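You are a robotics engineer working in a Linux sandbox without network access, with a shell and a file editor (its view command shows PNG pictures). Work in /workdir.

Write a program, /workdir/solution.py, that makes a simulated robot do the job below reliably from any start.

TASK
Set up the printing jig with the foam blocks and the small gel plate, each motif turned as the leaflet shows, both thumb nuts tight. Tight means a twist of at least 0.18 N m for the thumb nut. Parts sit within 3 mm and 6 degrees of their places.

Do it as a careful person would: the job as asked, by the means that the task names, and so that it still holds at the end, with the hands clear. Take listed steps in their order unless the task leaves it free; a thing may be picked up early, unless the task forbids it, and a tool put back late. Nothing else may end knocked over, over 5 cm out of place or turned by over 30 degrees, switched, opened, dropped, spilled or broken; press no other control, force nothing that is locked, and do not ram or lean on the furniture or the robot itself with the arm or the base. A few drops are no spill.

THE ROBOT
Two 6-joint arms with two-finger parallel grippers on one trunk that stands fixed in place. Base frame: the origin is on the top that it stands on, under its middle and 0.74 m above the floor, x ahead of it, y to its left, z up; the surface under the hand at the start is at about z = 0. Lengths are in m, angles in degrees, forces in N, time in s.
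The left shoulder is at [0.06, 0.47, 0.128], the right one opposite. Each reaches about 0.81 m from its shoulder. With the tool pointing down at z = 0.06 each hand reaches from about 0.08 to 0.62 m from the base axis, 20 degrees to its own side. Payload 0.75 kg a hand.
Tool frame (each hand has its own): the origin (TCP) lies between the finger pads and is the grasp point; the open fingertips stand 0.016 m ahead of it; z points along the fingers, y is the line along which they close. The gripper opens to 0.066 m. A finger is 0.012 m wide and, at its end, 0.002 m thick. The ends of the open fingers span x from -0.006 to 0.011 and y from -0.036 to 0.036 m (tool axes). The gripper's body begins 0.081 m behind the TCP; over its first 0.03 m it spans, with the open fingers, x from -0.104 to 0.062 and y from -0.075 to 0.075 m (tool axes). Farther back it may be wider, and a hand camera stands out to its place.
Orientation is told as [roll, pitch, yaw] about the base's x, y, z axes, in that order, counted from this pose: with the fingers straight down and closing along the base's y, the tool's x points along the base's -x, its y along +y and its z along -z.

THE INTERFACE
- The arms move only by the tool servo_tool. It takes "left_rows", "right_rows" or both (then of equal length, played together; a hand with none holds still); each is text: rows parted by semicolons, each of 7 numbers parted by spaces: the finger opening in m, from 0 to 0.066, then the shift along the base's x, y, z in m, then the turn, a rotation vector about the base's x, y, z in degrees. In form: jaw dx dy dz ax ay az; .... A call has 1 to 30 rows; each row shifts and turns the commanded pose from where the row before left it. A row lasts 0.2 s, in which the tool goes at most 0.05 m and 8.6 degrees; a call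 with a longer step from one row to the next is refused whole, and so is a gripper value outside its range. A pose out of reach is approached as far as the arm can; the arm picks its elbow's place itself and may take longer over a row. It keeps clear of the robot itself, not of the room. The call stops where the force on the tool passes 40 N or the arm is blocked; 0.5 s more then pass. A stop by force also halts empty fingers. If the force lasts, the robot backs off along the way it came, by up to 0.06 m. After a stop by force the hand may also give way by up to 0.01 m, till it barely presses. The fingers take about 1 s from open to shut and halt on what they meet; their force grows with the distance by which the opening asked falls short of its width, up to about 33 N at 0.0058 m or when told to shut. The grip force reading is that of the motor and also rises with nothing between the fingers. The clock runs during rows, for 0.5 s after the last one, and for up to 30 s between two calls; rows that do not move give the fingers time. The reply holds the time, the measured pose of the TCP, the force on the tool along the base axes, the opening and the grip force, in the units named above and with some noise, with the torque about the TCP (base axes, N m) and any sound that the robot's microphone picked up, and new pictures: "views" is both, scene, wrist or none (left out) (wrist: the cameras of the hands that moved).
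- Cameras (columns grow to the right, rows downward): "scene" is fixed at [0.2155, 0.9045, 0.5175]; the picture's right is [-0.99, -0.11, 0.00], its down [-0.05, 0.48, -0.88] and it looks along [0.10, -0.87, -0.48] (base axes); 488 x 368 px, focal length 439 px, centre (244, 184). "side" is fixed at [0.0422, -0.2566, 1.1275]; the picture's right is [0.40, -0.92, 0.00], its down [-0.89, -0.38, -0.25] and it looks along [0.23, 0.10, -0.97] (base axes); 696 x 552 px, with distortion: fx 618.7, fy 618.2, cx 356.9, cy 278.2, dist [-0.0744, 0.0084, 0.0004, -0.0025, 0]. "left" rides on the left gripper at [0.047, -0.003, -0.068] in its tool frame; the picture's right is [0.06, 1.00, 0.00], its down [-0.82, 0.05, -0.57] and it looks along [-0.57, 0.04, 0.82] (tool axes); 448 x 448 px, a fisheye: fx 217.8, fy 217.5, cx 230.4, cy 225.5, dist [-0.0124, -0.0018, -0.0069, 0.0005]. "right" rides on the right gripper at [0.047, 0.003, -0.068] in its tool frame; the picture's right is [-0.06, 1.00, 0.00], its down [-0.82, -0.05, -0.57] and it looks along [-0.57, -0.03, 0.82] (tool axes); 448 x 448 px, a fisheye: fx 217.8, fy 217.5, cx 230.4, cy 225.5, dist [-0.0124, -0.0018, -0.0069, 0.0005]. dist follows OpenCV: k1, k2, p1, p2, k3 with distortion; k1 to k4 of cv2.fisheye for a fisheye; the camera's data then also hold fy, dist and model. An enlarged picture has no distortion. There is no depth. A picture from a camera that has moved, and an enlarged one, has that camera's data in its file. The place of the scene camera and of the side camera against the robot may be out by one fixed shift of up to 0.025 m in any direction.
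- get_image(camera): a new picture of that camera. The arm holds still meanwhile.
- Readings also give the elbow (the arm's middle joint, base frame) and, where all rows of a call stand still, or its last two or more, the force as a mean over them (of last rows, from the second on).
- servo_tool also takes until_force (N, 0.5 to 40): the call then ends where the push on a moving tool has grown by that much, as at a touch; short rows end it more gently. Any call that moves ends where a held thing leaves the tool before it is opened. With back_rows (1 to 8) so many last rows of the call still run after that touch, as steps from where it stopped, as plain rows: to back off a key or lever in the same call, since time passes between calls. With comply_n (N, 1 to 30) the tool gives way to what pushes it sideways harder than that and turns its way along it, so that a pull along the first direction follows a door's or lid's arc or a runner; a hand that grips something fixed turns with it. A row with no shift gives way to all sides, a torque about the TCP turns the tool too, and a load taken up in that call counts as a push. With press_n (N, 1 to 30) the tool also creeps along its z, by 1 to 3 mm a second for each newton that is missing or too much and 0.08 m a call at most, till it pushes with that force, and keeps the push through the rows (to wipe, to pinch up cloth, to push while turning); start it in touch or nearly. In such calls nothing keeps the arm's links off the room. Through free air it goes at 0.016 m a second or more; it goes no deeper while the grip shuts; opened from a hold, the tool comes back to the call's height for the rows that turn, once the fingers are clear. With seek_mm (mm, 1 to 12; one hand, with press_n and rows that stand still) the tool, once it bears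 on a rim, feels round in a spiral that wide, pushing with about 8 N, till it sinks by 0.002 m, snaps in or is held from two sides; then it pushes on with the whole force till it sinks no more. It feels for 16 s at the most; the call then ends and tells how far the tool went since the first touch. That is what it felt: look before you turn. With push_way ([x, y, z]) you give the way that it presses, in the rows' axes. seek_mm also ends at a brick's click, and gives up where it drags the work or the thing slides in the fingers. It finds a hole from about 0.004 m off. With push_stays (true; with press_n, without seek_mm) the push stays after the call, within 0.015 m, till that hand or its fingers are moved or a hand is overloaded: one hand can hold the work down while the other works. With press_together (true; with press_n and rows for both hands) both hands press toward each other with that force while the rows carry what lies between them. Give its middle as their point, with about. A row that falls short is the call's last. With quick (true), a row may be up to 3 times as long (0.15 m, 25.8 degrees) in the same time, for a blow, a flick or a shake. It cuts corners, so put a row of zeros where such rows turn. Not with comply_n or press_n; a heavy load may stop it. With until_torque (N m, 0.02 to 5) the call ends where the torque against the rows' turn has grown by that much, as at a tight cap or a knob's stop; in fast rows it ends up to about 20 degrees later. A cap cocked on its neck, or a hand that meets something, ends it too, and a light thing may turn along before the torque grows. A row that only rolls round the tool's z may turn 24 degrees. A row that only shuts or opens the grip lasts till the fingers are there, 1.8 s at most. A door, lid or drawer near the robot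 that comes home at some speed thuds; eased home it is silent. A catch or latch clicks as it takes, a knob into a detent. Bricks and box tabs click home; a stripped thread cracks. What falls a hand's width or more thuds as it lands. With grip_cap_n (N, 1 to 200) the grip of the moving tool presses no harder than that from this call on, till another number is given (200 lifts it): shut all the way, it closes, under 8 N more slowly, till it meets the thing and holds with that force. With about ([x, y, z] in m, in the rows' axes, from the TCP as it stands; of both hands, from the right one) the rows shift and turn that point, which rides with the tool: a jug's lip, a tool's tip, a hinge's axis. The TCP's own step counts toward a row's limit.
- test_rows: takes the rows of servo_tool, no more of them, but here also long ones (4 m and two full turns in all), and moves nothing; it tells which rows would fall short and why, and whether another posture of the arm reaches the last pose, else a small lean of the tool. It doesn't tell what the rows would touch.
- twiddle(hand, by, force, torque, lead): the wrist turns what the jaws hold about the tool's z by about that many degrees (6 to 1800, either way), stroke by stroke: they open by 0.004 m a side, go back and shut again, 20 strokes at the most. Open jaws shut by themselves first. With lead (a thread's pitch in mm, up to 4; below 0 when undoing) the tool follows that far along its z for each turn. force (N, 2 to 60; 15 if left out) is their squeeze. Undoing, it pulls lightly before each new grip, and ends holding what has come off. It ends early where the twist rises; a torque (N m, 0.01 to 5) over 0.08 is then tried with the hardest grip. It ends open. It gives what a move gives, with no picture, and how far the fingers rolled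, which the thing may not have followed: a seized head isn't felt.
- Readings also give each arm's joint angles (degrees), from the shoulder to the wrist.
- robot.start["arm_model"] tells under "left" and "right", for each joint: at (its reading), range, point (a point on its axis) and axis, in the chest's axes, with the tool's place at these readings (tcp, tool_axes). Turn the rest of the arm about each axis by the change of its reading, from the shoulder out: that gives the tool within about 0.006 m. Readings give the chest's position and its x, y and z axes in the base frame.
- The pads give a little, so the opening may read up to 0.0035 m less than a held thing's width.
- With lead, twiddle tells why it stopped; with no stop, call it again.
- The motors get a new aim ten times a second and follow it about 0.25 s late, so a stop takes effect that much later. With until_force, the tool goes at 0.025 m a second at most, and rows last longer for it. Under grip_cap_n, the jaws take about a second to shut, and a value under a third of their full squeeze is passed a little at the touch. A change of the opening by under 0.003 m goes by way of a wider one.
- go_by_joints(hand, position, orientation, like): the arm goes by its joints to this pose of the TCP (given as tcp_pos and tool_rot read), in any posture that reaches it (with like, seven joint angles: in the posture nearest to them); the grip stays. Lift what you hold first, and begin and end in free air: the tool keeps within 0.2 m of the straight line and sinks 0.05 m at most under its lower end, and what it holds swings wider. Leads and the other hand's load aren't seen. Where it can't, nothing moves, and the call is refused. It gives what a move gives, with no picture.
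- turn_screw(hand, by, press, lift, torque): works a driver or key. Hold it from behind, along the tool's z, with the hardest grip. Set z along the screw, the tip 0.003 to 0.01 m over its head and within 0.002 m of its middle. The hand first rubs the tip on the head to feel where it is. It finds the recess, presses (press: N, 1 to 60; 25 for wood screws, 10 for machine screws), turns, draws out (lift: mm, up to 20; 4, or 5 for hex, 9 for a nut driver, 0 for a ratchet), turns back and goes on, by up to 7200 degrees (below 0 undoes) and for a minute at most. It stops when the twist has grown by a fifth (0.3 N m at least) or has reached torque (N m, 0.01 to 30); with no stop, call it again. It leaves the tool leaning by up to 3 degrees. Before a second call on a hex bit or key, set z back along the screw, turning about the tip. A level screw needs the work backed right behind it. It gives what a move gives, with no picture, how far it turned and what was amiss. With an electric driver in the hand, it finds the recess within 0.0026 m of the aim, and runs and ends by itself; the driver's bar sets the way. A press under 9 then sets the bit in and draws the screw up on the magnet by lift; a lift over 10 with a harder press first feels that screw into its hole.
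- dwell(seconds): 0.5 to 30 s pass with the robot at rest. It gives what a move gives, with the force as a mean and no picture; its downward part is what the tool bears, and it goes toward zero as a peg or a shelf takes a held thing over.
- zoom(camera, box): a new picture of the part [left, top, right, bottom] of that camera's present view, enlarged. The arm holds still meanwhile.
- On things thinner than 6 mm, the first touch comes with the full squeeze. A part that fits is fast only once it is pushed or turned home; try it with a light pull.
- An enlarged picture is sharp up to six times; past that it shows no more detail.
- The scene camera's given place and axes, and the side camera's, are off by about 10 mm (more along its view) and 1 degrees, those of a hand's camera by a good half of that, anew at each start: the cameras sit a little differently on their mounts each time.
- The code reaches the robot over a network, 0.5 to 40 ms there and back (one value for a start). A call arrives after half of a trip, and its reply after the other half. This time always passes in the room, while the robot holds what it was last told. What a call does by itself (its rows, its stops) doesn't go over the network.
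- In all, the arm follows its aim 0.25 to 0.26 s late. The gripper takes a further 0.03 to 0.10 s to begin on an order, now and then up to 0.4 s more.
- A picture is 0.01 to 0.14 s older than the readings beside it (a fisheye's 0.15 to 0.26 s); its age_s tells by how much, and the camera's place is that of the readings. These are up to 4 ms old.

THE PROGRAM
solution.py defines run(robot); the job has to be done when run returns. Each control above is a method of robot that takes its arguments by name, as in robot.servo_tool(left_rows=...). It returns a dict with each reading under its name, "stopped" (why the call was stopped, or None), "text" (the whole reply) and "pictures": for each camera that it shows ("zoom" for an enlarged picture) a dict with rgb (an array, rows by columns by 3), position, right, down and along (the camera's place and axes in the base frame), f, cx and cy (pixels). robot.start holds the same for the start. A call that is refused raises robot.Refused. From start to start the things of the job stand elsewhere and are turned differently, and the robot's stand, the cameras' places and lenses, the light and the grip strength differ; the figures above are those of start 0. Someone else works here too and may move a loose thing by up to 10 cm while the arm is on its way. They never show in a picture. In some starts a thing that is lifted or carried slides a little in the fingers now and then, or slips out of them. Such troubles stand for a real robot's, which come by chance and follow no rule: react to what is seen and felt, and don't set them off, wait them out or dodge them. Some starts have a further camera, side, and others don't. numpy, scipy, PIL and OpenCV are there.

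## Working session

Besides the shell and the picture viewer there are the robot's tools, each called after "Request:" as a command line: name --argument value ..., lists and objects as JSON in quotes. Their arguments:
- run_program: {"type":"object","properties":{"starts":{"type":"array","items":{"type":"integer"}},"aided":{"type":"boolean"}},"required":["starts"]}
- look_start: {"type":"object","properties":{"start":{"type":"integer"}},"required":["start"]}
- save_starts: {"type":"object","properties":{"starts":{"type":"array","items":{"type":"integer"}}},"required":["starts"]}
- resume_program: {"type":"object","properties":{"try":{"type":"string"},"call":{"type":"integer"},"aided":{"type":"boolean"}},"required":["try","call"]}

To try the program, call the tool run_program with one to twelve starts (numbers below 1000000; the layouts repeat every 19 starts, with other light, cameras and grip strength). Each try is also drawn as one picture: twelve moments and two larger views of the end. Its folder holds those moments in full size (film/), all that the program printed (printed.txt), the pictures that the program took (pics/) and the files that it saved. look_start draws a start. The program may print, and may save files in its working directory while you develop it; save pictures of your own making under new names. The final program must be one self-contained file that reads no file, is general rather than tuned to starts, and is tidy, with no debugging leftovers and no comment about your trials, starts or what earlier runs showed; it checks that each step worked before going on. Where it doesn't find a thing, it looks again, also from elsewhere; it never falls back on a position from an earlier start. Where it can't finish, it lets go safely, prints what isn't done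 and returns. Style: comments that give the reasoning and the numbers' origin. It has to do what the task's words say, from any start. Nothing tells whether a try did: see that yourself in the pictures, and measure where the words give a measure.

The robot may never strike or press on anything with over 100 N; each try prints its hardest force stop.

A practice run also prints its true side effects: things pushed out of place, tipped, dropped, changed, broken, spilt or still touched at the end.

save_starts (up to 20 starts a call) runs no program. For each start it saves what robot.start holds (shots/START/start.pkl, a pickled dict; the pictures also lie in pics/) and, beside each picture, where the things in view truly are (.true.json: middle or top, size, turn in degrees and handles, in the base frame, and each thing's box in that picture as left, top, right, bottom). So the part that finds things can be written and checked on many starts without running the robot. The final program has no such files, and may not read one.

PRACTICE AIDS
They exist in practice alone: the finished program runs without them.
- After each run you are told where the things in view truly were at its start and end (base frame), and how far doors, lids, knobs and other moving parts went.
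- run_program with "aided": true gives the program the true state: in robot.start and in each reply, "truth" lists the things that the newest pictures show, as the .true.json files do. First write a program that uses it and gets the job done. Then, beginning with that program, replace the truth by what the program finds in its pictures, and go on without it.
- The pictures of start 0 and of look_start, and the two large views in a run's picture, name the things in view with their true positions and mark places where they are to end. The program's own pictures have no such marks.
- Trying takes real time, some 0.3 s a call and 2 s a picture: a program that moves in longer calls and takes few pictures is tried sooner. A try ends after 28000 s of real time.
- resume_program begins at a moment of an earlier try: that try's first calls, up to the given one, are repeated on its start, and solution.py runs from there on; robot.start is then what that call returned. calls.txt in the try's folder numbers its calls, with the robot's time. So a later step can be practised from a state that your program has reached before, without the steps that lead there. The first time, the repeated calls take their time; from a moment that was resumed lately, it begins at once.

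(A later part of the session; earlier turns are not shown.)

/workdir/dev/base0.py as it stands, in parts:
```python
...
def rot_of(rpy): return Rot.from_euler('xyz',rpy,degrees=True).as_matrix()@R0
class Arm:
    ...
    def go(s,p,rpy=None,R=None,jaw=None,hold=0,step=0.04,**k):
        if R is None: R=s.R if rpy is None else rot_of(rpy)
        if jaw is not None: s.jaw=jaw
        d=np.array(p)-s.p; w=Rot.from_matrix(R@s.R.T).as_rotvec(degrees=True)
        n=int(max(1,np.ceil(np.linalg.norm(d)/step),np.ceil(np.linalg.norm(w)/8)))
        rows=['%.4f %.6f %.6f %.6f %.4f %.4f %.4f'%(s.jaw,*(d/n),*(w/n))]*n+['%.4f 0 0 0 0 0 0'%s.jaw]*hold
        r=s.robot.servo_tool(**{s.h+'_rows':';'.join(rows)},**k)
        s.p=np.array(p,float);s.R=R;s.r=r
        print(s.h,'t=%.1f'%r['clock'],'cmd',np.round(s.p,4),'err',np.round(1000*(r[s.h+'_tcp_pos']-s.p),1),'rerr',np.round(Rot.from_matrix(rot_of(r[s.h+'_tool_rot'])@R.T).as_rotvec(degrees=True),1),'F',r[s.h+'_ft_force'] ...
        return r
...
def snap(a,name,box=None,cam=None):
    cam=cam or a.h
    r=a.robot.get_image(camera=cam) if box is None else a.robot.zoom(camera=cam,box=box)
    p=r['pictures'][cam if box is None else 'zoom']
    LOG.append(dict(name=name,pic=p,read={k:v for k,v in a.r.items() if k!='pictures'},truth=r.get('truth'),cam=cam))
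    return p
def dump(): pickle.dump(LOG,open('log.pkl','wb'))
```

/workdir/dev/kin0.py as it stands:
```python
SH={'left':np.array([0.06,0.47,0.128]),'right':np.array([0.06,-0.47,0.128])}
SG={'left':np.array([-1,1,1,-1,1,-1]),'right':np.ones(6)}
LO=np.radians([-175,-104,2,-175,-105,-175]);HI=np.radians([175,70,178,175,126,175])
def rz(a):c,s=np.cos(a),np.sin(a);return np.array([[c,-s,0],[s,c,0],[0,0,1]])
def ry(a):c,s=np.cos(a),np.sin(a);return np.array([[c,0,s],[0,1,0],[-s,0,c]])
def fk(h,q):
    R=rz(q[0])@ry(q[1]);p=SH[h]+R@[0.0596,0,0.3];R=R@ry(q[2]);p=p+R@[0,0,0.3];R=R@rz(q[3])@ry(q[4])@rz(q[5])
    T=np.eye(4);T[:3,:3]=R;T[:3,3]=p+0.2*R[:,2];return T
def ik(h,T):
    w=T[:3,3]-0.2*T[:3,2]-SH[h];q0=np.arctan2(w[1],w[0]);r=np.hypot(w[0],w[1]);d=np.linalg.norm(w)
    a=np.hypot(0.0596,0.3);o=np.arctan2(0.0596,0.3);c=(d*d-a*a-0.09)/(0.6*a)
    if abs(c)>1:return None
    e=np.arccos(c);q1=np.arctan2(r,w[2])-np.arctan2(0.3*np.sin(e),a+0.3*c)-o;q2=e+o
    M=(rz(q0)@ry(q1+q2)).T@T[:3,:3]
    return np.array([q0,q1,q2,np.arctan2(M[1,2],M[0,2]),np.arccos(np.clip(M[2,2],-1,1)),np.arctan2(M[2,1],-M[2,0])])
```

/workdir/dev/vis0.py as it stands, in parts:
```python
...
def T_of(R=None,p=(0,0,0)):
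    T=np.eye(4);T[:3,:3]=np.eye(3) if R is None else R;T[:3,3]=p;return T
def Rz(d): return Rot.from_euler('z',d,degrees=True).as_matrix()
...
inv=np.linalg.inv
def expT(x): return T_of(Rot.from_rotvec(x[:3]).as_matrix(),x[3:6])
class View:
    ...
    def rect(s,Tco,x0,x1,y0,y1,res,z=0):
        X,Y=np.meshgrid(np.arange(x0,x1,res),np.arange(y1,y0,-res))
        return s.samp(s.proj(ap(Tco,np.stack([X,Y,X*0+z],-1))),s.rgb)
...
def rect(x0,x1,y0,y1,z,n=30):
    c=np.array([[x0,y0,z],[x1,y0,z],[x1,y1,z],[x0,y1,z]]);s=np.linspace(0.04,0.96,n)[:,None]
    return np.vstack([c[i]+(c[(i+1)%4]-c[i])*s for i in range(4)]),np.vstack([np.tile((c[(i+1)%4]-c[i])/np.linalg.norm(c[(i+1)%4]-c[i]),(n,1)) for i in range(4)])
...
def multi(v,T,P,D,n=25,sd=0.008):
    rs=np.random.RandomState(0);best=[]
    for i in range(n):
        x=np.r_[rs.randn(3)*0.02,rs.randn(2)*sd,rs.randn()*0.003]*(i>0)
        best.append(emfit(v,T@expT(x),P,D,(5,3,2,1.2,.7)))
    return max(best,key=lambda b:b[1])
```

Request:
run_program --starts '[5,6,16]' --aided true

```text
start 5: the program ran to its end; ended at 108 s after 112 calls; force stops 0; side effects: none; picture: runs/005_start5/film.png
truly, at the start (base frame, m): printing jig middle [0.364, -0.048, 0.025], turned -90.0 degrees; pink heart block middle [0.355, 0.484, 0.011], turned 107.0 degrees; green tree block middle [0.222, 0.059, 0.017], turned -144.0 degrees; yellow house block middle [0.275, 0.244, 0.017], turned 175.0 degrees; blue fish block middle [0.496, 0.216, 0.017], turned 160.0 degrees; purple moon block middle [0.419, 0.174, 0.017], turned 143.0 degrees; orange boat block middle [0.51, 0.315, 0.017], turned -128.0 degrees; black lock bar middle [0.383, 0.367, 0.016], turned -93.0 degrees; small gel plate middle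 [0.383, 0.29, 0.017], turned -87.0 degrees; red paper frame middle [0.249, -0.306, 0.023], turned 109.0 degrees; thumb nut middle [0.492, -0.269, 0.014], turned -56.0 degrees; thumb nut middle [0.359, -0.501, 0.014], turned 160.0 degrees; white work board middle [0.473, -0.048, 0.007], turned -90.0 degrees; leaflet middle [0.622, -0.048, 0.139], turned -90.0 degrees
truly, at the end (base frame, m): printing jig middle [0.364, -0.048, 0.025], turned -90.0 degrees; pink heart block middle [0.355, 0.484, 0.011], turned 107.0 degrees; green tree block middle [0.222, 0.059, 0.017], turned -144.0 degrees; yellow house block middle [0.275, 0.244, 0.017], turned 175.0 degrees; blue fish block middle [0.496, 0.216, 0.017], turned 160.0 degrees; purple moon block middle [0.419, 0.174, 0.017], turned 143.0 degrees; orange boat block middle [0.51, 0.315, 0.017], turned -128.0 degrees; black lock bar middle [0.383, 0.367, 0.016], turned -93.0 degrees; small gel plate middle [0.383, 0.29, 0.017], turned -87.0 degrees; red paper frame middle [0.249, -0.306, 0.023], turned 109.0 degrees; thumb nut middle [0.492, -0.269, 0.014], turned -56.0 degrees; thumb nut middle [0.359, -0.501, 0.014], turned 160.0 degrees; folded teal t-shirt middle [0.292, 0.686, 0.03], turned -89.0 degrees
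-2.2] w 0.0657 0.1 None
right t=75.2 cmd [ 0.3686 -0.0968  0.2344] err [-2.4 -0.7 -7.4] rerr [-0.7  1.8  0.6] F [5.6, 6.5, 2.2] w 0.0657 0.1 None
right t=77.1 cmd [ 0.2493 -0.1027  0.1502] err [-0.1 -0.2 -2.7] rerr [-0.4  1.5  0.3] F [3.4, 6.7, 0.6] w 0.0657 0.1 None
right t=78.6 cmd [ 0.283  -0.014   0.1212] err [-4.2 -1.5 -1.5] rerr [-0.2  1.2  0.8] F [-5.3, -11.1, -2.3] w 0.0657 0.0 None
right t=80.3 cmd [ 0.3318 -0.0777  0.2237] err [-0.6 -1.2 -9.5] rerr [-0.8  1.7  0.4] F [0.2, 0.7, -3.7] w 0.0657 0.1 None
right t=81.8 cmd [ 0.3291 -0.073   0.1963] err [-0.7 -0.8  2.6] rerr [0.7 0.8 0.5] F [-0.9, -3.4, 0.0] w 0.0657 0.0 None
right t=83.2 cmd [ 0.362  -0.0881  0.159 ] err [-4.6  1.  -8.4] rerr [-0.8  1.5  0.8] F [5.9, 10.3, 1.2] w 0.0657 0.1 None
right t=84.9 cmd [ 0.3817 -0.0764  0.1921] err [-1.2 -0.7 -8.6] rerr [-0.8  1.1  0.5] F [4.5, 7.1, 0.2] w 0.0657 0.0 None
right t=86.4 cmd [ 0.2747 -0.0512  0.151 ] err [-1.3  1.4 -6.6] rerr [-0.6  0.5  0.4] F [3.5, 7.1, 0.3] w 0.0657 0.0 None
right t=88.1 cmd [ 0.2858 -0.0604  0.231 ] err [-1.1 -3.3  0.1] rerr [0.3 0.5 0.1] F [-2.5, -8.1, -3.7] w 0.0657 0.1 None
right t=89.6 cmd [ 0.3072 -0.0234  0.1273] err [-2.  -2.3  3.3] rerr [ 0.5 -0.3  0.7] F [0.5, 0.9, 3.2] w 0.0657 0.1 None
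right t=91.2 cmd [ 0.3913 -0.0147  0.1424] err [-3.8 -3.7 -2.4] rerr [-0.2 -0.1  0.3] F [-6.5, -10.1, -3.0] w 0.0657 0.1 None
right t=92.7 cmd [ 0.3552 -0.0631  0.208 ] err [-1.   2.  -8.3] rerr [-0.8  0.5 -0.2] F [7.4, 8.1, 1.8] w 0.0657 0.0 None
right t=94.4 cmd [ 0.2807 -0.0335  0.2152] err [ 0.3  0.6 -6.6] rerr [-0.7  0.4  0.5] F [5.4, 10.4, 2.1] w 0.0657 0.1 None
right t=96.5 cmd [ 0.2856 -0.1377  0.2026] err [-1.2  1.2 -2.1] rerr [-1.1 -0.3  0.6] F [3.9, 6.9, 2.2] w 0.0657 0.0 None
right t=98.2 cmd [ 0.2261 -0.0901  0.2336] err [-2.6 -3.1  1.9] rerr [-0.7 -0.5  0.7] F [-2.2, -8.1, -3.1] w 0.0657 0.1 None
right t=100.0 cmd [ 0.302  -0.0478  0.1765] err [-5.1 -2.7  0.4] rerr [-1.5 -0.7  0.8] F [-3.9, -11.0, -3.0] w 0.0657 0.0 None
right t=102.1 cmd [ 0.3437 -0.1216  0.1317] err [-2.7 -0.5 -4.7] rerr [-2.1 -0.1 -0.2] F [5.8, 7.6, 0.5] w 0.0657 0.1 None
right t=103.6 cmd [ 0.2629 -0.1495  0.1682] err [-0.3 -1.4 -0.9] rerr [-1.7 -0.2 -0.5] F [4.8, 5.4, 2.0] w 0.0657 0.1 None
right t=105.7 cmd [ 0.2629 -0.1495  0.1682] err [-3.1 -0.1 -1.1] rerr [-0.3 -0.   0. ] F [1.7, 6.1, 1.2] w 0.0657 0.1 None
right t=107.8 cmd [ 0.25 -0.4   0.25] err [-1.7 -1.7 -1.2] rerr [ 0.7  0.6 -0.2] F [-1.4, 0.1, -4.3] w 0.0657 0.1 None
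256.7278347015381

start 6: the program ran to its end; ended at 108 s after 112 calls; force stops 0; side effects: none; picture: runs/005_start6/film.png
truly, at the start (base frame, m): printing jig middle [0.364, -0.048, 0.025], turned -90.0 degrees; pink heart block middle [0.42, 0.463, 0.011], turned -64.0 degrees; green tree block middle [0.321, 0.276, 0.017], turned 178.0 degrees; yellow house block middle [0.241, 0.274, 0.017], turned 31.0 degrees; blue fish block middle [0.218, 0.029, 0.017], turned 28.0 degrees; purple moon block middle [0.223, 0.185, 0.017], turned -115.0 degrees; orange boat block middle [0.365, 0.199, 0.017], turned -72.0 degrees; black lock bar middle [0.275, 0.379, 0.016], turned -111.0 degrees; small gel plate middle [0.514, 0.307, 0.017], turned -71.0 degrees; red paper frame middle [0.384, -0.31, 0.027], turned -90.0 degrees; thumb nut middle [0.515, -0.468, 0.014], turned 144.0 degrees; thumb nut middle [0.276, -0.449, 0.014], turned -122.0 degrees; white work board middle [0.473, -0.048, 0.007], turned -90.0 degrees; leaflet middle [0.622, -0.048, 0.139], turned -90.0 degrees
truly, at the end (base frame, m): printing jig middle [0.364, -0.048, 0.025], turned -90.0 degrees; pink heart block middle [0.42, 0.463, 0.011], turned -64.0 degrees; green tree block middle [0.321, 0.276, 0.017], turned 178.0 degrees; yellow house block middle [0.241, 0.274, 0.017], turned 31.0 degrees; blue fish block middle [0.218, 0.029, 0.017], turned 28.0 degrees; purple moon block middle [0.223, 0.185, 0.017], turned -115.0 degrees; orange boat block middle [0.365, 0.199, 0.017], turned -72.0 degrees; black lock bar middle [0.275, 0.379, 0.016], turned -111.0 degrees; small gel plate middle [0.514, 0.307, 0.017], turned -71.0 degrees; red paper frame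 middle [0.384, -0.31, 0.027], turned -90.0 degrees; thumb nut middle [0.515, -0.468, 0.014], turned 144.0 degrees; thumb nut middle [0.276, -0.449, 0.014], turned -122.0 degrees; folded teal t-shirt middle [0.292, 0.686, 0.03], turned -89.0 degrees; folded teal t-shirt middle [0.298, 0.692, 0.01], turned -91.0 degrees
-1.1] w 0.0661 0.0 None
right t=75.3 cmd [ 0.3686 -0.0968  0.2344] err [-0.4  1.3 -5.3] rerr [-0.3  1.6  0.6] F [6.2, 7.2, 2.2] w 0.0661 0.1 None
right t=77.2 cmd [ 0.2493 -0.1027  0.1502] err [ 0.7 -1.3 -1.2] rerr [-0.6  1.8  0.3] F [3.9, 6.8, -0.3] w 0.0661 0.0 None
right t=78.8 cmd [ 0.283  -0.014   0.1212] err [-3.2 -1.9  1.4] rerr [-0.2  1.4  0.6] F [-4.0, -9.8, -2.0] w 0.0661 0.1 None
right t=80.5 cmd [ 0.3318 -0.0777  0.2237] err [ 0.1  1.  -8.9] rerr [-0.9  1.7  0.5] F [-1.4, -0.6, -3.4] w 0.0661 0.1 None
right t=82.0 cmd [ 0.3291 -0.073   0.1963] err [ 0.9 -0.7  3. ] rerr [0.8 0.8 0.5] F [1.5, 2.4, 2.2] w 0.0661 0.0 None
right t=83.3 cmd [ 0.362  -0.0881  0.159 ] err [-3.7  2.2 -7. ] rerr [-0.6  1.8  0.8] F [4.3, 9.0, 1.2] w 0.0661 0.0 None
right t=85.0 cmd [ 0.3817 -0.0764  0.1921] err [-1.9  1.2 -8.3] rerr [-0.9  1.3  0.9] F [4.4, 7.2, 0.2] w 0.0661 0.0 None
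right t=86.6 cmd [ 0.2747 -0.0512  0.151 ] err [ 0.3 -3.  -5.2] rerr [-0.5  0.7  0.2] F [3.2, 7.2, 0.1] w 0.0661 0.2 None
right t=88.3 cmd [ 0.2858 -0.0604  0.231 ] err [ 0.6 -2.7  1.7] rerr [ 0.2  0.8 -0.2] F [-2.1, -8.8, -3.3] w 0.0661 0.0 None
right t=89.8 cmd [ 0.3072 -0.0234  0.1273] err [-3.1 -0.1  4.2] rerr [ 0.5 -0.3  0.5] F [0.0, 1.1, 2.6] w 0.0661 0.0 None
right t=91.3 cmd [ 0.3913 -0.0147  0.1424] err [-5.4 -2.2 -1.1] rerr [-0.1 -0.1  0.4] F [-7.1, -9.3, -2.5] w 0.0661 0.0 None
right t=92.8 cmd [ 0.3552 -0.0631  0.208 ] err [-3.7  2.6 -8. ] rerr [-0.6  0.5  0.2] F [7.4, 7.5, 0.7] w 0.0661 0.0 None
right t=94.5 cmd [ 0.2807 -0.0335  0.2152] err [ 0.1 -0.4 -5.8] rerr [-0.7  0.3  0.5] F [4.7, 9.7, 2.5] w 0.0661 0.0 None
right t=96.7 cmd [ 0.2856 -0.1377  0.2026] err [-1.5  0.6 -1.6] rerr [-0.8 -0.4  0.6] F [4.9, 5.8, 1.6] w 0.0661 0.0 None
right t=98.4 cmd [ 0.2261 -0.0901  0.2336] err [-1.6 -1.   2.5] rerr [-0.9 -0.5  0.7] F [-1.1, -7.4, -4.2] w 0.0661 0.1 None
right t=100.1 cmd [ 0.302  -0.0478  0.1765] err [-3.8 -1.8  0.7] rerr [-1.5 -0.8  1.1] F [-3.5, -10.2, -2.7] w 0.0661 0.1 None
right t=102.2 cmd [ 0.3437 -0.1216  0.1317] err [-2.2  0.  -3.4] rerr [-2.3  0.1 -0.6] F [5.6, 6.8, 0.4] w 0.0661 0.0 None
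right t=103.7 cmd [ 0.2629 -0.1495  0.1682] err [ 0.7 -2.   1.3] rerr [-1.3 -0.5 -0.8] F [4.6, 4.9, 1.3] w 0.0661 0.0 None
right t=105.8 cmd [ 0.2629 -0.1495  0.1682] err [-3.  -0.2  1.3] rerr [-0.3  0.1 -0.2] F [2.0, 5.2, 0.9] w 0.0661 0.1 None
right t=107.9 cmd [ 0.25 -0.4   0.25] err [-2.9 -0.2  4.4] rerr [ 0.6  0.7 -0.2] F [-0.9, 1.8, -4.6] w 0.0661 0.1 None
262.6536729335785

start 16: the program ran to its end; ended at 109 s after 112 calls; force stops 0; side effects: none; picture: runs/005_start16/film.png
truly, at the start (base frame, m): printing jig middle [0.364, -0.048, 0.025], turned -90.0 degrees; pink heart block middle [0.484, 0.355, 0.017], turned 122.0 degrees; green tree block middle [0.211, 0.092, 0.017], turned 156.0 degrees; yellow house block middle [0.377, 0.153, 0.017], turned -178.0 degrees; blue fish block middle [0.228, 0.026, 0.017], turned 132.0 degrees; purple moon block middle [0.396, 0.325, 0.017], turned -34.0 degrees; orange boat block middle [0.521, 0.286, 0.017], turned 31.0 degrees; black lock bar middle [0.379, 0.39, 0.016], turned 81.0 degrees; small gel plate middle [0.264, 0.314, 0.017], turned 93.0 degrees; red paper frame middle [0.384, -0.31, 0.027], turned -90.0 degrees; thumb nut middle [0.479, -0.528, 0.012], turned 1.0 degrees; thumb nut middle [0.405, -0.556, 0.008], turned -99.0 degrees; white work board middle [0.473, -0.048, 0.007], turned -90.0 degrees; leaflet middle [0.622, -0.048, 0.139], turned -90.0 degrees
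truly, at the end (base frame, m): printing jig middle [0.364, -0.048, 0.025], turned -90.0 degrees; pink heart block middle [0.484, 0.355, 0.017], turned 122.0 degrees; green tree block middle [0.211, 0.092, 0.017], turned 156.0 degrees; yellow house block middle [0.377, 0.153, 0.017], turned -178.0 degrees; blue fish block middle [0.228, 0.026, 0.017], turned 132.0 degrees; purple moon block middle [0.396, 0.325, 0.017], turned -34.0 degrees; orange boat block middle [0.521, 0.286, 0.017], turned 31.0 degrees; black lock bar middle [0.379, 0.39, 0.016], turned 81.0 degrees; small gel plate middle [0.264, 0.314, 0.017], turned 93.0 degrees; red paper frame middle [0.384, -0.31, 0.027], turned -90.0 degrees; thumb nut middle [0.479, -0.528, 0.012], turned 1.0 degrees; thumb nut middle [0.405, -0.556, 0.008], turned -99.0 degrees; folded teal t-shirt middle [0.292, 0.686, 0.03], turned -89.0 degrees; folded teal t-shirt middle [0.298, 0.692, 0.01], turned -91.0 degrees
 0.0659 0.1 None
right t=75.7 cmd [ 0.3686 -0.0968  0.2344] err [ 0.5  0.8 -8.3] rerr [-0.4  1.7  0.5] F [5.9, 6.6, 2.6] w 0.0659 0.1 None
right t=77.7 cmd [ 0.2493 -0.1027  0.1502] err [-0.8 -1.  -5.1] rerr [-0.5  1.5  0.5] F [2.8, 8.0, 0.1] w 0.0659 0.0 None
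right t=79.2 cmd [ 0.283  -0.014   0.1212] err [-3.8 -4.1 -4.1] rerr [-0.2  1.1  0.6] F [-4.7, -9.8, -2.7] w 0.0659 0.0 None
right t=80.9 cmd [ 0.3318 -0.0777  0.2237] err [  0.4   0.3 -12.2] rerr [-0.9  1.7  0.1] F [-0.3, -1.2, -4.0] w 0.0659 0.1 None
right t=82.5 cmd [ 0.3291 -0.073   0.1963] err [ 0.4  0.3 -0.1] rerr [0.5 0.7 0.5] F [2.1, 2.3, 3.2] w 0.0659 0.0 None
right t=83.8 cmd [ 0.362  -0.0881  0.159 ] err [-2.4  2.1 -9.7] rerr [-0.8  1.7  0.6] F [4.3, 8.3, -0.2] w 0.0659 0.1 None
right t=85.6 cmd [ 0.3817 -0.0764  0.1921] err [-0.9  1.4 -9. ] rerr [-0.6  1.   0.5] F [4.7, 6.6, 0.3] w 0.0659 0.0 None
right t=87.1 cmd [ 0.2747 -0.0512  0.151 ] err [ 1.4  0.5 -6.2] rerr [-0.7  0.3  0.5] F [4.1, 7.9, 0.2] w 0.0659 0.1 None
right t=88.8 cmd [ 0.2858 -0.0604  0.231 ] err [-1.  -1.1 -1.8] rerr [0.  0.5 0.1] F [-3.4, -8.5, -3.5] w 0.0659 0.0 None
right t=90.4 cmd [ 0.3072 -0.0234  0.1273] err [-0.6  0.8  0.7] rerr [ 0.2 -0.2  0.4] F [-0.8, 0.8, 2.7] w 0.0659 0.0 None
right t=91.9 cmd [ 0.3913 -0.0147  0.1424] err [-2.  -3.4 -4.1] rerr [-0.4 -0.1  0.1] F [-6.9, -9.6, -2.7] w 0.0659 0.1 None
right t=93.5 cmd [ 0.3552 -0.0631  0.208 ] err [  1.5   1.2 -11.7] rerr [-0.8  0.4 -0.2] F [6.6, 5.7, 1.3] w 0.0659 0.1 None
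right t=95.2 cmd [ 0.2807 -0.0335  0.2152] err [-0.8  1.4 -9.5] rerr [-0.7  0.5  0.5] F [4.8, 10.3, 2.8] w 0.0659 0.0 None
right t=97.3 cmd [ 0.2856 -0.1377  0.2026] err [-0.6  1.  -4.4] rerr [-1.  -0.3  0.6] F [4.7, 6.5, 2.3] w 0.0659 0.0 None
right t=99.1 cmd [ 0.2261 -0.0901  0.2336] err [-0.4 -2.1 -0.1] rerr [-0.8 -0.4  0.4] F [-0.6, -7.9, -4.1] w 0.0659 0.1 None
right t=100.8 cmd [ 0.302  -0.0478  0.1765] err [-1.5 -1.4 -0.5] rerr [-1.5 -0.6  0.9] F [-3.1, -9.1, -2.1] w 0.0659 0.1 None
right t=103.0 cmd [ 0.3437 -0.1216  0.1317] err [-1.6 -2.  -6.2] rerr [-2.2 -0.  -0.4] F [4.9, 5.9, -0.7] w 0.0659 0.1 None
right t=104.5 cmd [ 0.2629 -0.1495  0.1682] err [-2.3 -2.7 -1.8] rerr [-1.3 -0.1 -0.5] F [3.2, 5.1, 0.6] w 0.0659 0.0 None
right t=106.6 cmd [ 0.2629 -0.1495  0.1682] err [-2.3 -0.1 -1.3] rerr [-0.2  0.  -0.5] F [2.9, 4.8, -0.5] w 0.0659 0.1 None
right t=108.8 cmd [ 0.25 -0.4   0.25] err [-1.2  1.6 -0.5] rerr [ 0.7  0.5 -0.2] F [-0.7, 1.6, -3.5] w 0.0659 0.1 None
257.68339252471924
```

```bash
cd /workdir; ls runs; tail -qn1 runs/00[5-7]*/printed.txt
```

```text
002_start0
003_start5
004_start5
005_start16
005_start5
005_start6
257.68339252471924
256.7278347015381
262.6536729335785
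```

```bash
cd /workdir; cat > dev/cal1.py <<'E'
import sys; sys.path.insert(0,'/workdir/dev')
from vis0 import *
exec(open('dev/kin0.py').read())
def model(g):
    a=[rect(-.11,.11,-.091,.091,0),rect(g[0],g[1],g[2],g[3],0),rect(g[4],g[5],g[6],g[7],0)]
    return np.vstack([x[0] for x in a]),np.vstack([x[1] for x in a])
g=np.array([-94.7,1.8,-71.5,49.3,30.2,86.8,-71.5,49.3])/1000
Tj=T_of(Rz(-90),[0.364,-0.048,0.024])
out={}
for s in (5,6,16):
    L=pickle.load(open(f'runs/005_start{s}/log.pkl','rb'));o=[]
    for e in L:
        v=View(e['pic']);T,sc=multi(v,inv(v.T)@Tj,*model(g),n=16)
        o.append(dict(h=e['cam'],Tread=v.T,Ttrue=Tj@inv(T),sc=sc,read=e['read']))
    out[s]=o;print(s,np.round([a['sc'] for a in o]))
pickle.dump(out,open('dev/cal1.pkl','wb'))
E
time python3 dev/cal1.py
cat > dev/cal2.py <<'E'
import sys; sys.path.insert(0,'/workdir/dev')
from vis0 import *
np.set_printoptions(suppress=True,precision=2,linewidth=170)
exec(open('dev/kin0.py').read())
out=pickle.load(open('dev/cal1.pkl','rb'))
def logT(T): return np.r_[Rot.from_matrix(T[:3,:3]).as_rotvec(),T[:3,3]]
for s,o in out.items():
  for h in ('left','right'):
    a=[e for e in o if e['h']==h]
    Q=[np.radians(np.array(e['read'][h+'_joint angles'])[[0,1,3,4,5,6]])*SG[h] for e in a]
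    X=np.array([logT(inv(fk(h,q))@e['Tread']) for q,e in zip(Q,a)])
    D=np.array([e['read'][h+'_tcp_pos']-fk(h,q)[:3,3] for q,e in zip(Q,a)])
    Tt=[T_of(Rot.from_euler('xyz',e['read'][h+'_tool_rot'],degrees=True).as_matrix()@np.diag([-1.,1,-1]),e['read'][h+'_tcp_pos']) for e in a]
    X2=np.array([logT(inv(t)@e['Tread']) for t,e in zip(Tt,a)])
    print(s,h,'cam-fk',X.mean(0)*1000,X.std(0)*1000,'tcp-fk',D.mean(0)*1000,D.std(0)*1000,'cam-tcp',X2.std(0)*1000)
E
python3 dev/cal2.py
```

```text
5 [305. 262. 307. 304. 301. 295. 296. 302. 287. 296. 308. 294. 299. 306.
 303. 307. 298. 240. 285. 300. 305. 280. 291. 305. 235. 194. 297. 249.
 281. 248. 286. 244. 279. 296. 298. 223. 280. 276. 275. 263. 256. 224.
 296. 294. 289. 284. 298. 284. 298. 277. 251. 299.]
6 [303. 296. 306. 303. 304. 293. 297. 303. 301. 304. 306. 300. 290. 306.
 296. 304. 291. 250. 303. 299. 305. 283. 295. 303. 283. 300. 302. 304.
 277. 298. 301. 287. 298. 296. 301. 236. 281. 279. 273. 260. 274. 279.
 297. 280. 246. 283. 293. 269. 305. 266. 231. 251.]
16 [304. 287. 305. 307. 305. 296. 301. 304. 298. 301. 307. 300. 300. 306.
 289. 306. 291. 248. 284. 302. 305. 288. 299. 303. 295. 289. 302. 295.
 276. 292. 284. 293. 290. 294. 291. 255. 280. 280. 277. 264. 268. 286.
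 302. 289. 248. 279. 296. 288. 301. 290. 251. 293.]
5 left cam-fk [-490.96 -461.43 1457.3    46.86   -2.77  -68.27] [0.94 0.79 0.84 0.28 0.4  0.25] tcp-fk [-0.07  0.03  0.3 ] [0.26 0.25 0.26] cam-tcp [0.68 0.69 0.59 0.25 0.4  0.13]
5 right cam-fk [-470.07 -498.05 1573.86   46.6     2.95  -67.86] [1.18 1.02 0.67 0.47 0.59 0.3 ] tcp-fk [-0.11  0.02  0.37] [0.23 0.19 0.28] cam-tcp [1.05 0.7  0.48 0.46 0.62 0.21]
6 left cam-fk [-491.51 -461.48 1458.03   47.32   -2.64  -68.45] [1.   1.06 0.66 0.49 0.43 0.26] tcp-fk [0.07 0.13 0.28] [0.23 0.2  0.32] cam-tcp [0.78 1.05 0.47 0.42 0.42 0.2 ]
6 right cam-fk [-469.61 -499.06 1574.01   47.33    3.25  -68.09] [0.93 0.89 0.7  0.67 0.79 0.28] tcp-fk [-0.06 -0.    0.21] [0.32 0.24 0.22] cam-tcp [0.93 0.8  0.6  0.64 0.71 0.26]
16 left cam-fk [-490.88 -461.78 1456.7    47.27   -2.72  -68.52] [1.3  0.85 0.66 0.48 0.44 0.33] tcp-fk [-0.06  0.04  0.42] [0.29 0.23 0.27] cam-tcp [0.66 1.01 0.57 0.46 0.4  0.21]
16 right cam-fk [-469.57 -497.69 1573.17   47.32    3.36  -68.07] [1.24 1.   0.92 0.83 0.68 0.3 ] tcp-fk [-0.06  0.    0.23] [0.27 0.21 0.28] cam-tcp [1.17 0.88 0.39 0.75 0.69 0.2 ]
real	0m50.337s
user	0m50.212s
sys	0m0.176s
```

```bash
cd /workdir; cat > dev/cal3.py <<'E'
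import sys; sys.path.insert(0,'/workdir/dev')
from vis0 import *
np.set_printoptions(suppress=True,precision=2,linewidth=190)
exec(open('dev/kin0.py').read())
out=pickle.load(open('dev/cal1.pkl','rb'))
def logT(T): return np.r_[Rot.from_matrix(T[:3,:3]).as_rotvec(),T[:3,3]]
def pot(h,q):
    R=rz(q[0])@ry(q[1]);e=R@[0.0596,0,0.3];R=R@ry(q[2]);w=e+R@[0,0,0.3];T=fk(h,q)
    g=w+T[:3,:3]@[-0.01,0,0.08]
    return 9.81*(0.8*e[2]/2+0.75*(e[2]+w[2])/2+0.9*g[2])
def tau(h,q): return np.array([-(pot(h,q+e*1e-5)-pot(h,q))/1e-5 for e in np.eye(6)])
for s,o in out.items():
  for h in ('left','right'):
    a=[e for e in o if e['h']==h and e['sc']>240]
    Q=np.array([np.radians(np.array(e['read'][h+'_joint angles'])[[0,1,3,4,5,6]])*SG[h] for e in a])
    TA=np.array([tau(h,q) for q in Q])
    X=expT(np.mean([logT(inv(fk(h,q))@e['Tread']) for q,e in zip(Q,a)],0))
    def res(x,mode):
        r=[]
        for q,t,e in zip(Q,TA,a):
            dq=x[6:12]*np.pi/180
            if mode>=1: dq=dq+x[12:18]*t*np.pi/180
            if mode>=2: dq=dq+x[18:24]*np.tanh(t/0.03)*np.pi/180
            Tp=fk(h,q+dq)@X@expT(np.r_[np.radians(x[:3]),x[3:6]/1000])
            Tp=expT(np.r_[np.radians(x[24:27]),x[27:30]/1000])@Tp
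            r.append(np.r_[Rot.from_matrix(e['Ttrue'][:3,:3]@Tp[:3,:3].T).as_rotvec(degrees=True)*3,(e['Ttrue'][:3,3]-Tp[:3,3])*1000])
        return np.array(r)
    pr=np.r_[[1]*3,[8]*3,[3]*6,[3]*6,[1]*6,[.01]*3,[.5]*3]
    for mode in (0,1,2):
        r=least_squares(lambda x:np.r_[res(x,mode).ravel(),0.5*x/pr],np.zeros(30),loss='soft_l1',f_scale=0.7)
        R=res(r.x,mode);print(s,h,mode,'mad',np.median(np.abs(R),0)*1.48/[3,3,3,1,1,1],'cam',r.x[:6],'dq',r.x[6:12],'c',r.x[12:18] if mode else '',r.x[18:24] if mode>1 else '')
E
python3 dev/cal3.py
```

```text
5 left 0 mad [0.08 0.11 0.06 0.91 0.64 0.59] cam [-0.4  -0.13  0.04 -3.16 -4.25  1.82] dq [ 0.43 -0.05  0.78 -0.29  1.06  0.61] c  
5 left 1 mad [0.1  0.13 0.05 0.89 0.64 0.61] cam [-0.42 -0.14  0.04 -3.17 -4.36  2.06] dq [ 0.44 -0.17  0.09 -0.29  1.09  0.62] c [ 0.    0.01  0.18  0.18  0.01 -0.12] 
5 left 2 mad [0.1  0.14 0.05 0.9  0.63 0.61] cam [-0.42 -0.14  0.04 -3.17 -4.35  2.06] dq [ 0.44 -0.15  0.09 -0.29  1.08  0.62] c [0.   0.01 0.18 0.26 0.01 0.07] [-0.   -0.02  0.01 -0.02  0.01 -0.01]
5 right 0 mad [0.2  0.12 0.13 0.72 0.52 0.64] cam [-0.13  0.5   0.25  0.61 -6.74 -9.09] dq [ 0.19 -0.01  0.25 -0.23  2.05 -0.56] c  
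5 right 1 mad [0.19 0.12 0.14 0.58 0.54 0.55] cam [-0.1   0.51  0.26  0.65 -6.56 -9.42] dq [ 0.17  0.26  0.6  -0.24  1.94 -0.56] c [ 0.   -0.03 -0.07  0.   -0.62 -1.51] 
5 right 2 mad [0.19 0.13 0.14 0.59 0.48 0.57] cam [-0.11  0.51  0.25  0.65 -6.58 -9.42] dq [ 0.17  0.23  0.59 -0.24  1.91 -0.56] c [-0.   -0.03 -0.07 -0.1  -0.39  0.16] [-0.    0.03  0.06  0.03 -0.04 -0.11]
6 left 0 mad [0.1  0.2  0.07 0.89 0.57 0.61] cam [-0.17  0.04  0.09  2.83 -8.39 -2.95] dq [ 0.49  0.06 -0.17 -1.47 -0.04  0.75] c  
6 left 1 mad [0.08 0.22 0.07 0.89 0.59 0.51] cam [-0.2   0.03  0.08  2.82 -8.56 -2.58] dq [ 0.49 -0.03 -0.72 -1.46 -0.03  0.75] c [ 0.    0.01  0.15  0.3   0.11 -0.52] 
6 left 2 mad [0.08 0.22 0.07 0.88 0.58 0.51] cam [-0.21  0.03  0.08  2.82 -8.55 -2.59] dq [ 0.49 -0.02 -0.65 -1.46 -0.02  0.75] c [0.   0.01 0.15 0.4  0.11 0.38] [-0.   -0.   -0.07 -0.02 -0.02 -0.05]
6 right 0 mad [0.16 0.1  0.1  0.84 0.53 0.42] cam [-0.27  0.15 -0.12 -0.35  4.85  5.11] dq [ 0.38  0.44  0.06 -1.36  0.42 -1.87] c  
6 right 1 mad [0.16 0.08 0.11 0.77 0.41 0.51] cam [-0.24  0.16 -0.12 -0.31  5.15  4.55] dq [ 0.37  0.74  2.79 -1.35  0.29 -1.88] c [-0.   -0.04 -0.69 -0.21  0.21 -1.84] 
6 right 2 mad [0.11 0.12 0.12 0.73 0.41 0.49] cam [-0.24  0.16 -0.12 -0.28  5.12  4.58] dq [ 0.37  0.67  2.54 -1.36  0.28 -1.88] c [-0.   -0.04 -0.68  0.1   0.46 -0.16] [-0.    0.07  0.24 -0.07 -0.06 -0.09]
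16 left 0 mad [0.14 0.15 0.08 0.83 0.49 0.55] cam [ 0.02  0.94  0.86  0.31 -3.55 -0.35] dq [-0.68  0.33  0.48  2.35 -2.21  1.47] c  
16 left 1 mad [0.11 0.14 0.08 0.85 0.46 0.59] cam [-0.    0.95  0.86  0.33 -3.73 -0.01] dq [-0.69  0.29  0.81  2.36 -2.28  1.46] c [-0.    0.   -0.09  0.21  0.59 -0.58] 
16 left 2 mad [0.12 0.15 0.08 0.85 0.46 0.58] cam [-0.01  0.95  0.86  0.33 -3.73  0.  ] dq [-0.69  0.26  0.74  2.36 -2.01  1.46] c [-0.    0.   -0.09  0.35  0.62 -0.66] [-0.    0.03  0.08 -0.03 -0.28  0.  ]
16 right 0 mad [0.13 0.14 0.08 0.64 0.41 0.52] cam [-0.02  0.12  0.09  0.49 -0.85 -1.75] dq [ 1.2   0.44 -0.09 -3.08 -1.6   0.08] c  
16 right 1 mad [0.12 0.14 0.1  0.71 0.42 0.52] cam [ 0.    0.13  0.09  0.56 -0.65 -2.19] dq [ 1.19  0.67  1.24 -3.09 -1.67  0.09] c [-0.   -0.03 -0.34 -0.01 -0.22 -0.47] 
16 right 2 mad [0.12 0.13 0.11 0.69 0.41 0.48] cam [ 0.01  0.13  0.1   0.58 -0.67 -2.16] dq [ 1.19  0.61  1.16 -3.1  -1.69  0.09] c [-0.   -0.03 -0.34  0.24 -0.06 -0.04] [-0.    0.07  0.12 -0.05 -0.04 -0.02]
```

```bash
cd /workdir; cat > dev/cal4.py <<'E'
import sys; sys.path.insert(0,'/workdir/dev')
from vis0 import *
np.set_printoptions(suppress=True,precision=3,linewidth=190)
out=pickle.load(open('dev/cal1.pkl','rb'))
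for s,o in out.items():
  for h in ('left','right'):
    a=[e for e in o if e['h']==h]
    Rs=[Rot.from_euler('xyz',e['read'][h+'_tool_rot'],degrees=True).as_matrix()@np.diag([-1.,1,-1]) for e in a]
    A=np.vstack([np.hstack([R,np.eye(3)]) for R in Rs]);b=np.concatenate([e['Tread'][:3,3]-e['read'][h+'_tcp_pos'] for e in a])
    x=np.linalg.lstsq(A,b,rcond=None)[0];print(s,h,x*1000,(A@x-b).std()*1000, Rot.concatenate([Rot.from_matrix(R.T@e['Tread'][:3,:3]) for R,e in zip(Rs,a)]).mean().as_rotvec(degrees=True))
    r=(A@x-b).reshape(-1,3)*1000
print(r[:8])
E
python3 dev/cal4.py
```

```text
5 left [ 47.024  -2.774 -68.641   0.471  -0.294  -0.55 ] 0.15965625317517343 [-28.084 -26.411  83.546]
5 right [ 47.048   2.794 -68.475   0.577   0.793  -0.87 ] 0.15839612583110688 [-26.902 -28.499  90.132]
6 left [ 47.067  -2.85  -68.74    0.07    0.468  -0.679] 0.15616783167347364 [-28.113 -26.432  83.599]
6 right [ 47.079   2.803 -68.376  -0.964  -0.018  -0.688] 0.16340008642000833 [-26.885 -28.537  90.153]
16 left [ 47.037  -2.863 -68.413   0.17    0.578  -0.408] 0.13513297628203236 [-28.087 -26.42   83.511]
16 right [ 47.096   2.81  -68.478  -0.968   0.259  -0.833] 0.14387742918300456 [-26.861 -28.474  90.113]
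[[-0.178  0.015 -0.198]
 [-0.037 -0.112 -0.091]
 [ 0.175 -0.029  0.145]
 [ 0.295 -0.151 -0.058]
 [ 0.098  0.147 -0.245]
 [-0.119  0.21   0.034]
 [ 0.019  0.095  0.271]
 [-0.036  0.138 -0.079]]
```

```bash
cd /workdir; sed -i 's/^        print(s.h,/        if 0: print(s.h,/' dev/base0.py; cat dev/base0.py dev/kin0.py > solution.py; cat >> solution.py <<'E'
def Tof(R,p):
    T=np.eye(4);T[:3,:3]=R;T[:3,3]=p;return T
def run(robot):
    arms={h:Arm(robot,h) for h in('left','right')}
    L,A=arms['left'],arms['right']
    def meas(a): return ik(a.h,Tof(rot_of(a.r[a.h+'_tool_rot']),a.r[a.h+'_tcp_pos']))
    def goq(a,q,**k):
        T=fk(a.h,q);a.go(T[:3,3],R=T[:3,:3],**k)
    def aim(a,cam,tgt,up=(0,0,1),**k):
        # put the hand camera at cam, looking (20 deg above its axis) at tgt
        d=np.array(tgt,float)-cam;d/=np.linalg.norm(d)
        y=np.cross(d,up);y/=np.linalg.norm(y);x=np.cross(y,d)
        R=np.stack([x,y,d],1)@ry(np.radians(12));a.go(np.array(cam)-R@[0.047,0,-0.068],R=R,**k)
    def zoomat(a,name,P,half,cam=None):
        p=snap(a,name+'_f',cam=cam) if cam is None else robot.start['pictures'][cam]
        d=np.array([p['right'],p['down'],p['along']])@(np.array(P)-p['position'])
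        m=np.arctan2(np.hypot(d[0],d[1]),d[2])/np.hypot(d[0],d[1]) if cam is None else 1/d[2]
        u=p['cx']+p['f']*m*d[0];v=p['cy']+p['f']*m*d[1];H,W=p['rgb'].shape[:2]
        snap(a,name,[int(max(0,u-half)),int(max(0,v-half)),int(min(W,u+half)),int(min(H,v+half))],cam=cam)
    if abs(robot.start['left_tcp_pos'][1]-0.036)<0.003:
        L.go([0.3,0.15,0.3],[0,0,0])
        for n,P in (('gel',[.358,.436,.015]),('heart',[.427,.321,.017]),('bar',[.279,.354,.016])): zoomat(L,n,P,60 if n!='heart' else 35,'scene')
        for i,(p,rpy) in enumerate((([.5,-.5,.07],[0,0,0]),([.49,-.5,.06],[0,0,-80]),([.47,-.53,.05],[0,-25,0]))):
            A.go(p,rpy,hold=2);zoomat(A,'nutE%d'%i,[.501,-.53,.012],50)
        A.go([.45,-.33,.1],[0,0,0])
        for i,(p,rpy) in enumerate((([.5,-.304,.05],[0,0,0]),([.45,-.304,.04],[0,-35,0]))):
            A.go(p,rpy,hold=2);zoomat(A,'nut%d'%i,[.505,-.304,.014],55)
        A.go([.4,-.3,.1],[0,0,0])
        Tj=Tof(rz(np.radians(-177)),[.3,-.103,.024]);st=(Tj@[.08,.072,.01,1])[:3]
        for i,(p,rpy) in enumerate(((st+[0,0,.045],[0,0,60]),(st+[-.02,-.04,.03],[0,-30,60]))):
            A.go(p,rpy,hold=2);zoomat(A,'stud%d'%i,st,45)
        for i,(p,rpy) in enumerate((([.3,-.1,.1],[0,0,90]),([.33,-.13,.07],[0,-25,80]),([.28,-.1,.07],[0,-15,0]))):
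            A.go(p,rpy,hold=2);snap(A,'jig%d_f'%i);snap(A,'jig%d'%i,[110,40,350,280])
        for i,(p,rpy) in enumerate((([.28,-.36,.17],[0,0,0]),([.28,-.36,.17],[0,0,-90]),([.28,-.36,.17],[0,0,90]),([.28,-.42,.11],[0,0,90]),([.28,-.42,.11],[0,-20,60]),([.2,-.42,.09],[0,0,20]))):
            A.go(p,rpy,hold=2);snap(A,'frame%d_f'%i);snap(A,'frame%d'%i,[100,30,360,290])
        for n,P in (('heart',[.427,.321,.017]),('tree',[.175,.126,.013]),('house',[.466,.013,.017]),('fish',[.51,.285,.017]),('moon',[.24,.208,.017]),('boat',[.4,.162,.017]),('gel',[.358,.436,.015]),('bar',[.279,.354,.016])):
            if n=='house':continue
            L.go(np.r_[P[:2],.12]+[.02,0,0],[0,0,0],hold=2);zoomat(L,n+'T',P,45 if n not in('gel','bar') else 90)
        for n,P in (('gel',[.358,.436,.015]),('heart',[.427,.321,.017]),('bar',[.279,.354,.016])):
            L.go(np.r_[P[:2],.065]+[-.03,0,0],[0,-25,0],hold=2);zoomat(L,n+'S',P,55 if n=='heart' else 100)
        L.go([.45,.3,.15],[0,0,0])
        for j in (0.066,0.05,0.035,0.02,0.005):
            L.go(L.p,jaw=j,hold=4);snap(L,'jaw%g'%j);snap(L,'jawz%g'%j,[130,140,330,340])
        dump();return
    data=[]
    for h,a in arms.items():
        o=arms['left' if h=='right' else 'right'];o.go([.25,.4 if h=='right' else -.4,.25],[0,0,0])
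        a.go([.33,0.0,.1],[0,0,0],hold=2);q0=ik(h,Tof(a.R,a.p));st=np.radians([.12,.15,.2,.3,.3,.3])
        for k in list(range(0,11))+list(range(9,-11,-1))+list(range(-9,5)):
            q=q0+k*st;goq(a,q);data.append((h,'sw',q,meas(a),a.r[h+'_ft_force'],a.r['clock']))
    pickle.dump(data,open('data.pkl','wb'))
E
```

```text
(no output)
```

Request:
run_program --starts '[0,6]'

```text
start 0: the program ran to its end; ended at 78 s after 100 calls; force stops 0; side effects: none; picture: runs/006_start0/film.png
truly, at the start (base frame, m): printing jig middle [0.3, -0.103, 0.025], turned -177.0 degrees; pink heart block middle [0.427, 0.321, 0.017], turned -86.0 degrees; green tree block middle [0.175, 0.126, 0.013], turned -61.0 degrees; yellow house block middle [0.466, 0.013, 0.017], turned -150.0 degrees; blue fish block middle [0.51, 0.285, 0.017], turned 111.0 degrees; purple moon block middle [0.24, 0.208, 0.017], turned -34.0 degrees; orange boat block middle [0.4, 0.162, 0.017], turned -149.0 degrees; black lock bar middle [0.279, 0.354, 0.016], turned 100.0 degrees; small gel plate middle [0.358, 0.436, 0.015], turned -78.0 degrees; red paper frame middle [0.28, -0.363, 0.025], turned -175.0 degrees; thumb nut middle [0.501, -0.53, 0.012], turned 6.0 degrees; thumb nut middle [0.505, -0.304, 0.014], turned 75.0 degrees; white work board middle [0.473, -0.048, 0.007], turned -90.0 degrees; leaflet middle [0.622, -0.048, 0.139], turned -90.0 degrees
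truly, at the end (base frame, m): printing jig middle [0.3, -0.103, 0.025], turned -177.0 degrees; pink heart block middle [0.427, 0.321, 0.017], turned -86.0 degrees; green tree block middle [0.175, 0.126, 0.013], turned -61.0 degrees; yellow house block middle [0.466, 0.013, 0.017], turned -150.0 degrees; blue fish block middle [0.51, 0.285, 0.017], turned 111.0 degrees; purple moon block middle [0.24, 0.208, 0.017], turned -34.0 degrees; orange boat block middle [0.4, 0.162, 0.017], turned -149.0 degrees; black lock bar middle [0.279, 0.354, 0.016], turned 100.0 degrees; small gel plate middle [0.358, 0.436, 0.015], turned -78.0 degrees; red paper frame middle [0.28, -0.363, 0.025], turned -175.0 degrees; thumb nut middle [0.501, -0.53, 0.012], turned 6.0 degrees; thumb nut middle [0.505, -0.304, 0.014], turned 75.0 degrees; white work board middle [0.473, -0.048, 0.007], turned -90.0 degrees; leaflet middle [0.622, -0.048, 0.139], turned -90.0 degrees; pink t-shirt middle [0.509, 0.702, 0.033]; folded teal t-shirt middle [0.292, 0.686, 0.03], turned -89.0 degrees

start 6: the program ran to its end; ended at 74 s after 94 calls; force stops 0; side effects: none; picture: runs/006_start6/film.png
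truly, at the start (base frame, m): printing jig middle [0.364, -0.048, 0.025], turned -90.0 degrees; pink heart block middle [0.42, 0.463, 0.011], turned -64.0 degrees; green tree block middle [0.321, 0.276, 0.017], turned 178.0 degrees; yellow house block middle [0.241, 0.274, 0.017], turned 31.0 degrees; blue fish block middle [0.218, 0.029, 0.017], turned 28.0 degrees; purple moon block middle [0.223, 0.185, 0.017], turned -115.0 degrees; orange boat block middle [0.365, 0.199, 0.017], turned -72.0 degrees; black lock bar middle [0.275, 0.379, 0.016], turned -111.0 degrees; small gel plate middle [0.514, 0.307, 0.017], turned -71.0 degrees; red paper frame middle [0.384, -0.31, 0.027], turned -90.0 degrees; thumb nut middle [0.515, -0.468, 0.014], turned 144.0 degrees; thumb nut middle [0.276, -0.449, 0.014], turned -122.0 degrees; white work board middle [0.473, -0.048, 0.007], turned -90.0 degrees; leaflet middle [0.622, -0.048, 0.139], turned -90.0 degrees
truly, at the end (base frame, m): printing jig middle [0.364, -0.048, 0.025], turned -90.0 degrees; pink heart block middle [0.42, 0.463, 0.011], turned -64.0 degrees; green tree block middle [0.321, 0.276, 0.017], turned 178.0 degrees; yellow house block middle [0.241, 0.274, 0.017], turned 31.0 degrees; blue fish block middle [0.218, 0.029, 0.017], turned 28.0 degrees; purple moon block middle [0.223, 0.185, 0.017], turned -115.0 degrees; orange boat block middle [0.365, 0.199, 0.017], turned -72.0 degrees; black lock bar middle [0.275, 0.379, 0.016], turned -111.0 degrees; small gel plate middle [0.514, 0.307, 0.017], turned -71.0 degrees; red paper frame middle [0.384, -0.31, 0.027], turned -90.0 degrees; thumb nut middle [0.515, -0.468, 0.014], turned 144.0 degrees; thumb nut middle [0.276, -0.449, 0.014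], turned -122.0 degrees; white work board middle [0.473, -0.048, 0.007], turned -90.0 degrees; leaflet middle [0.622, -0.048, 0.139], turned -90.0 degrees; folded teal t-shirt middle [0.292, 0.686, 0.03], turned -89.0 degrees; folded teal t-shirt middle [0.298, 0.692, 0.01], turned -91.0 degrees
```

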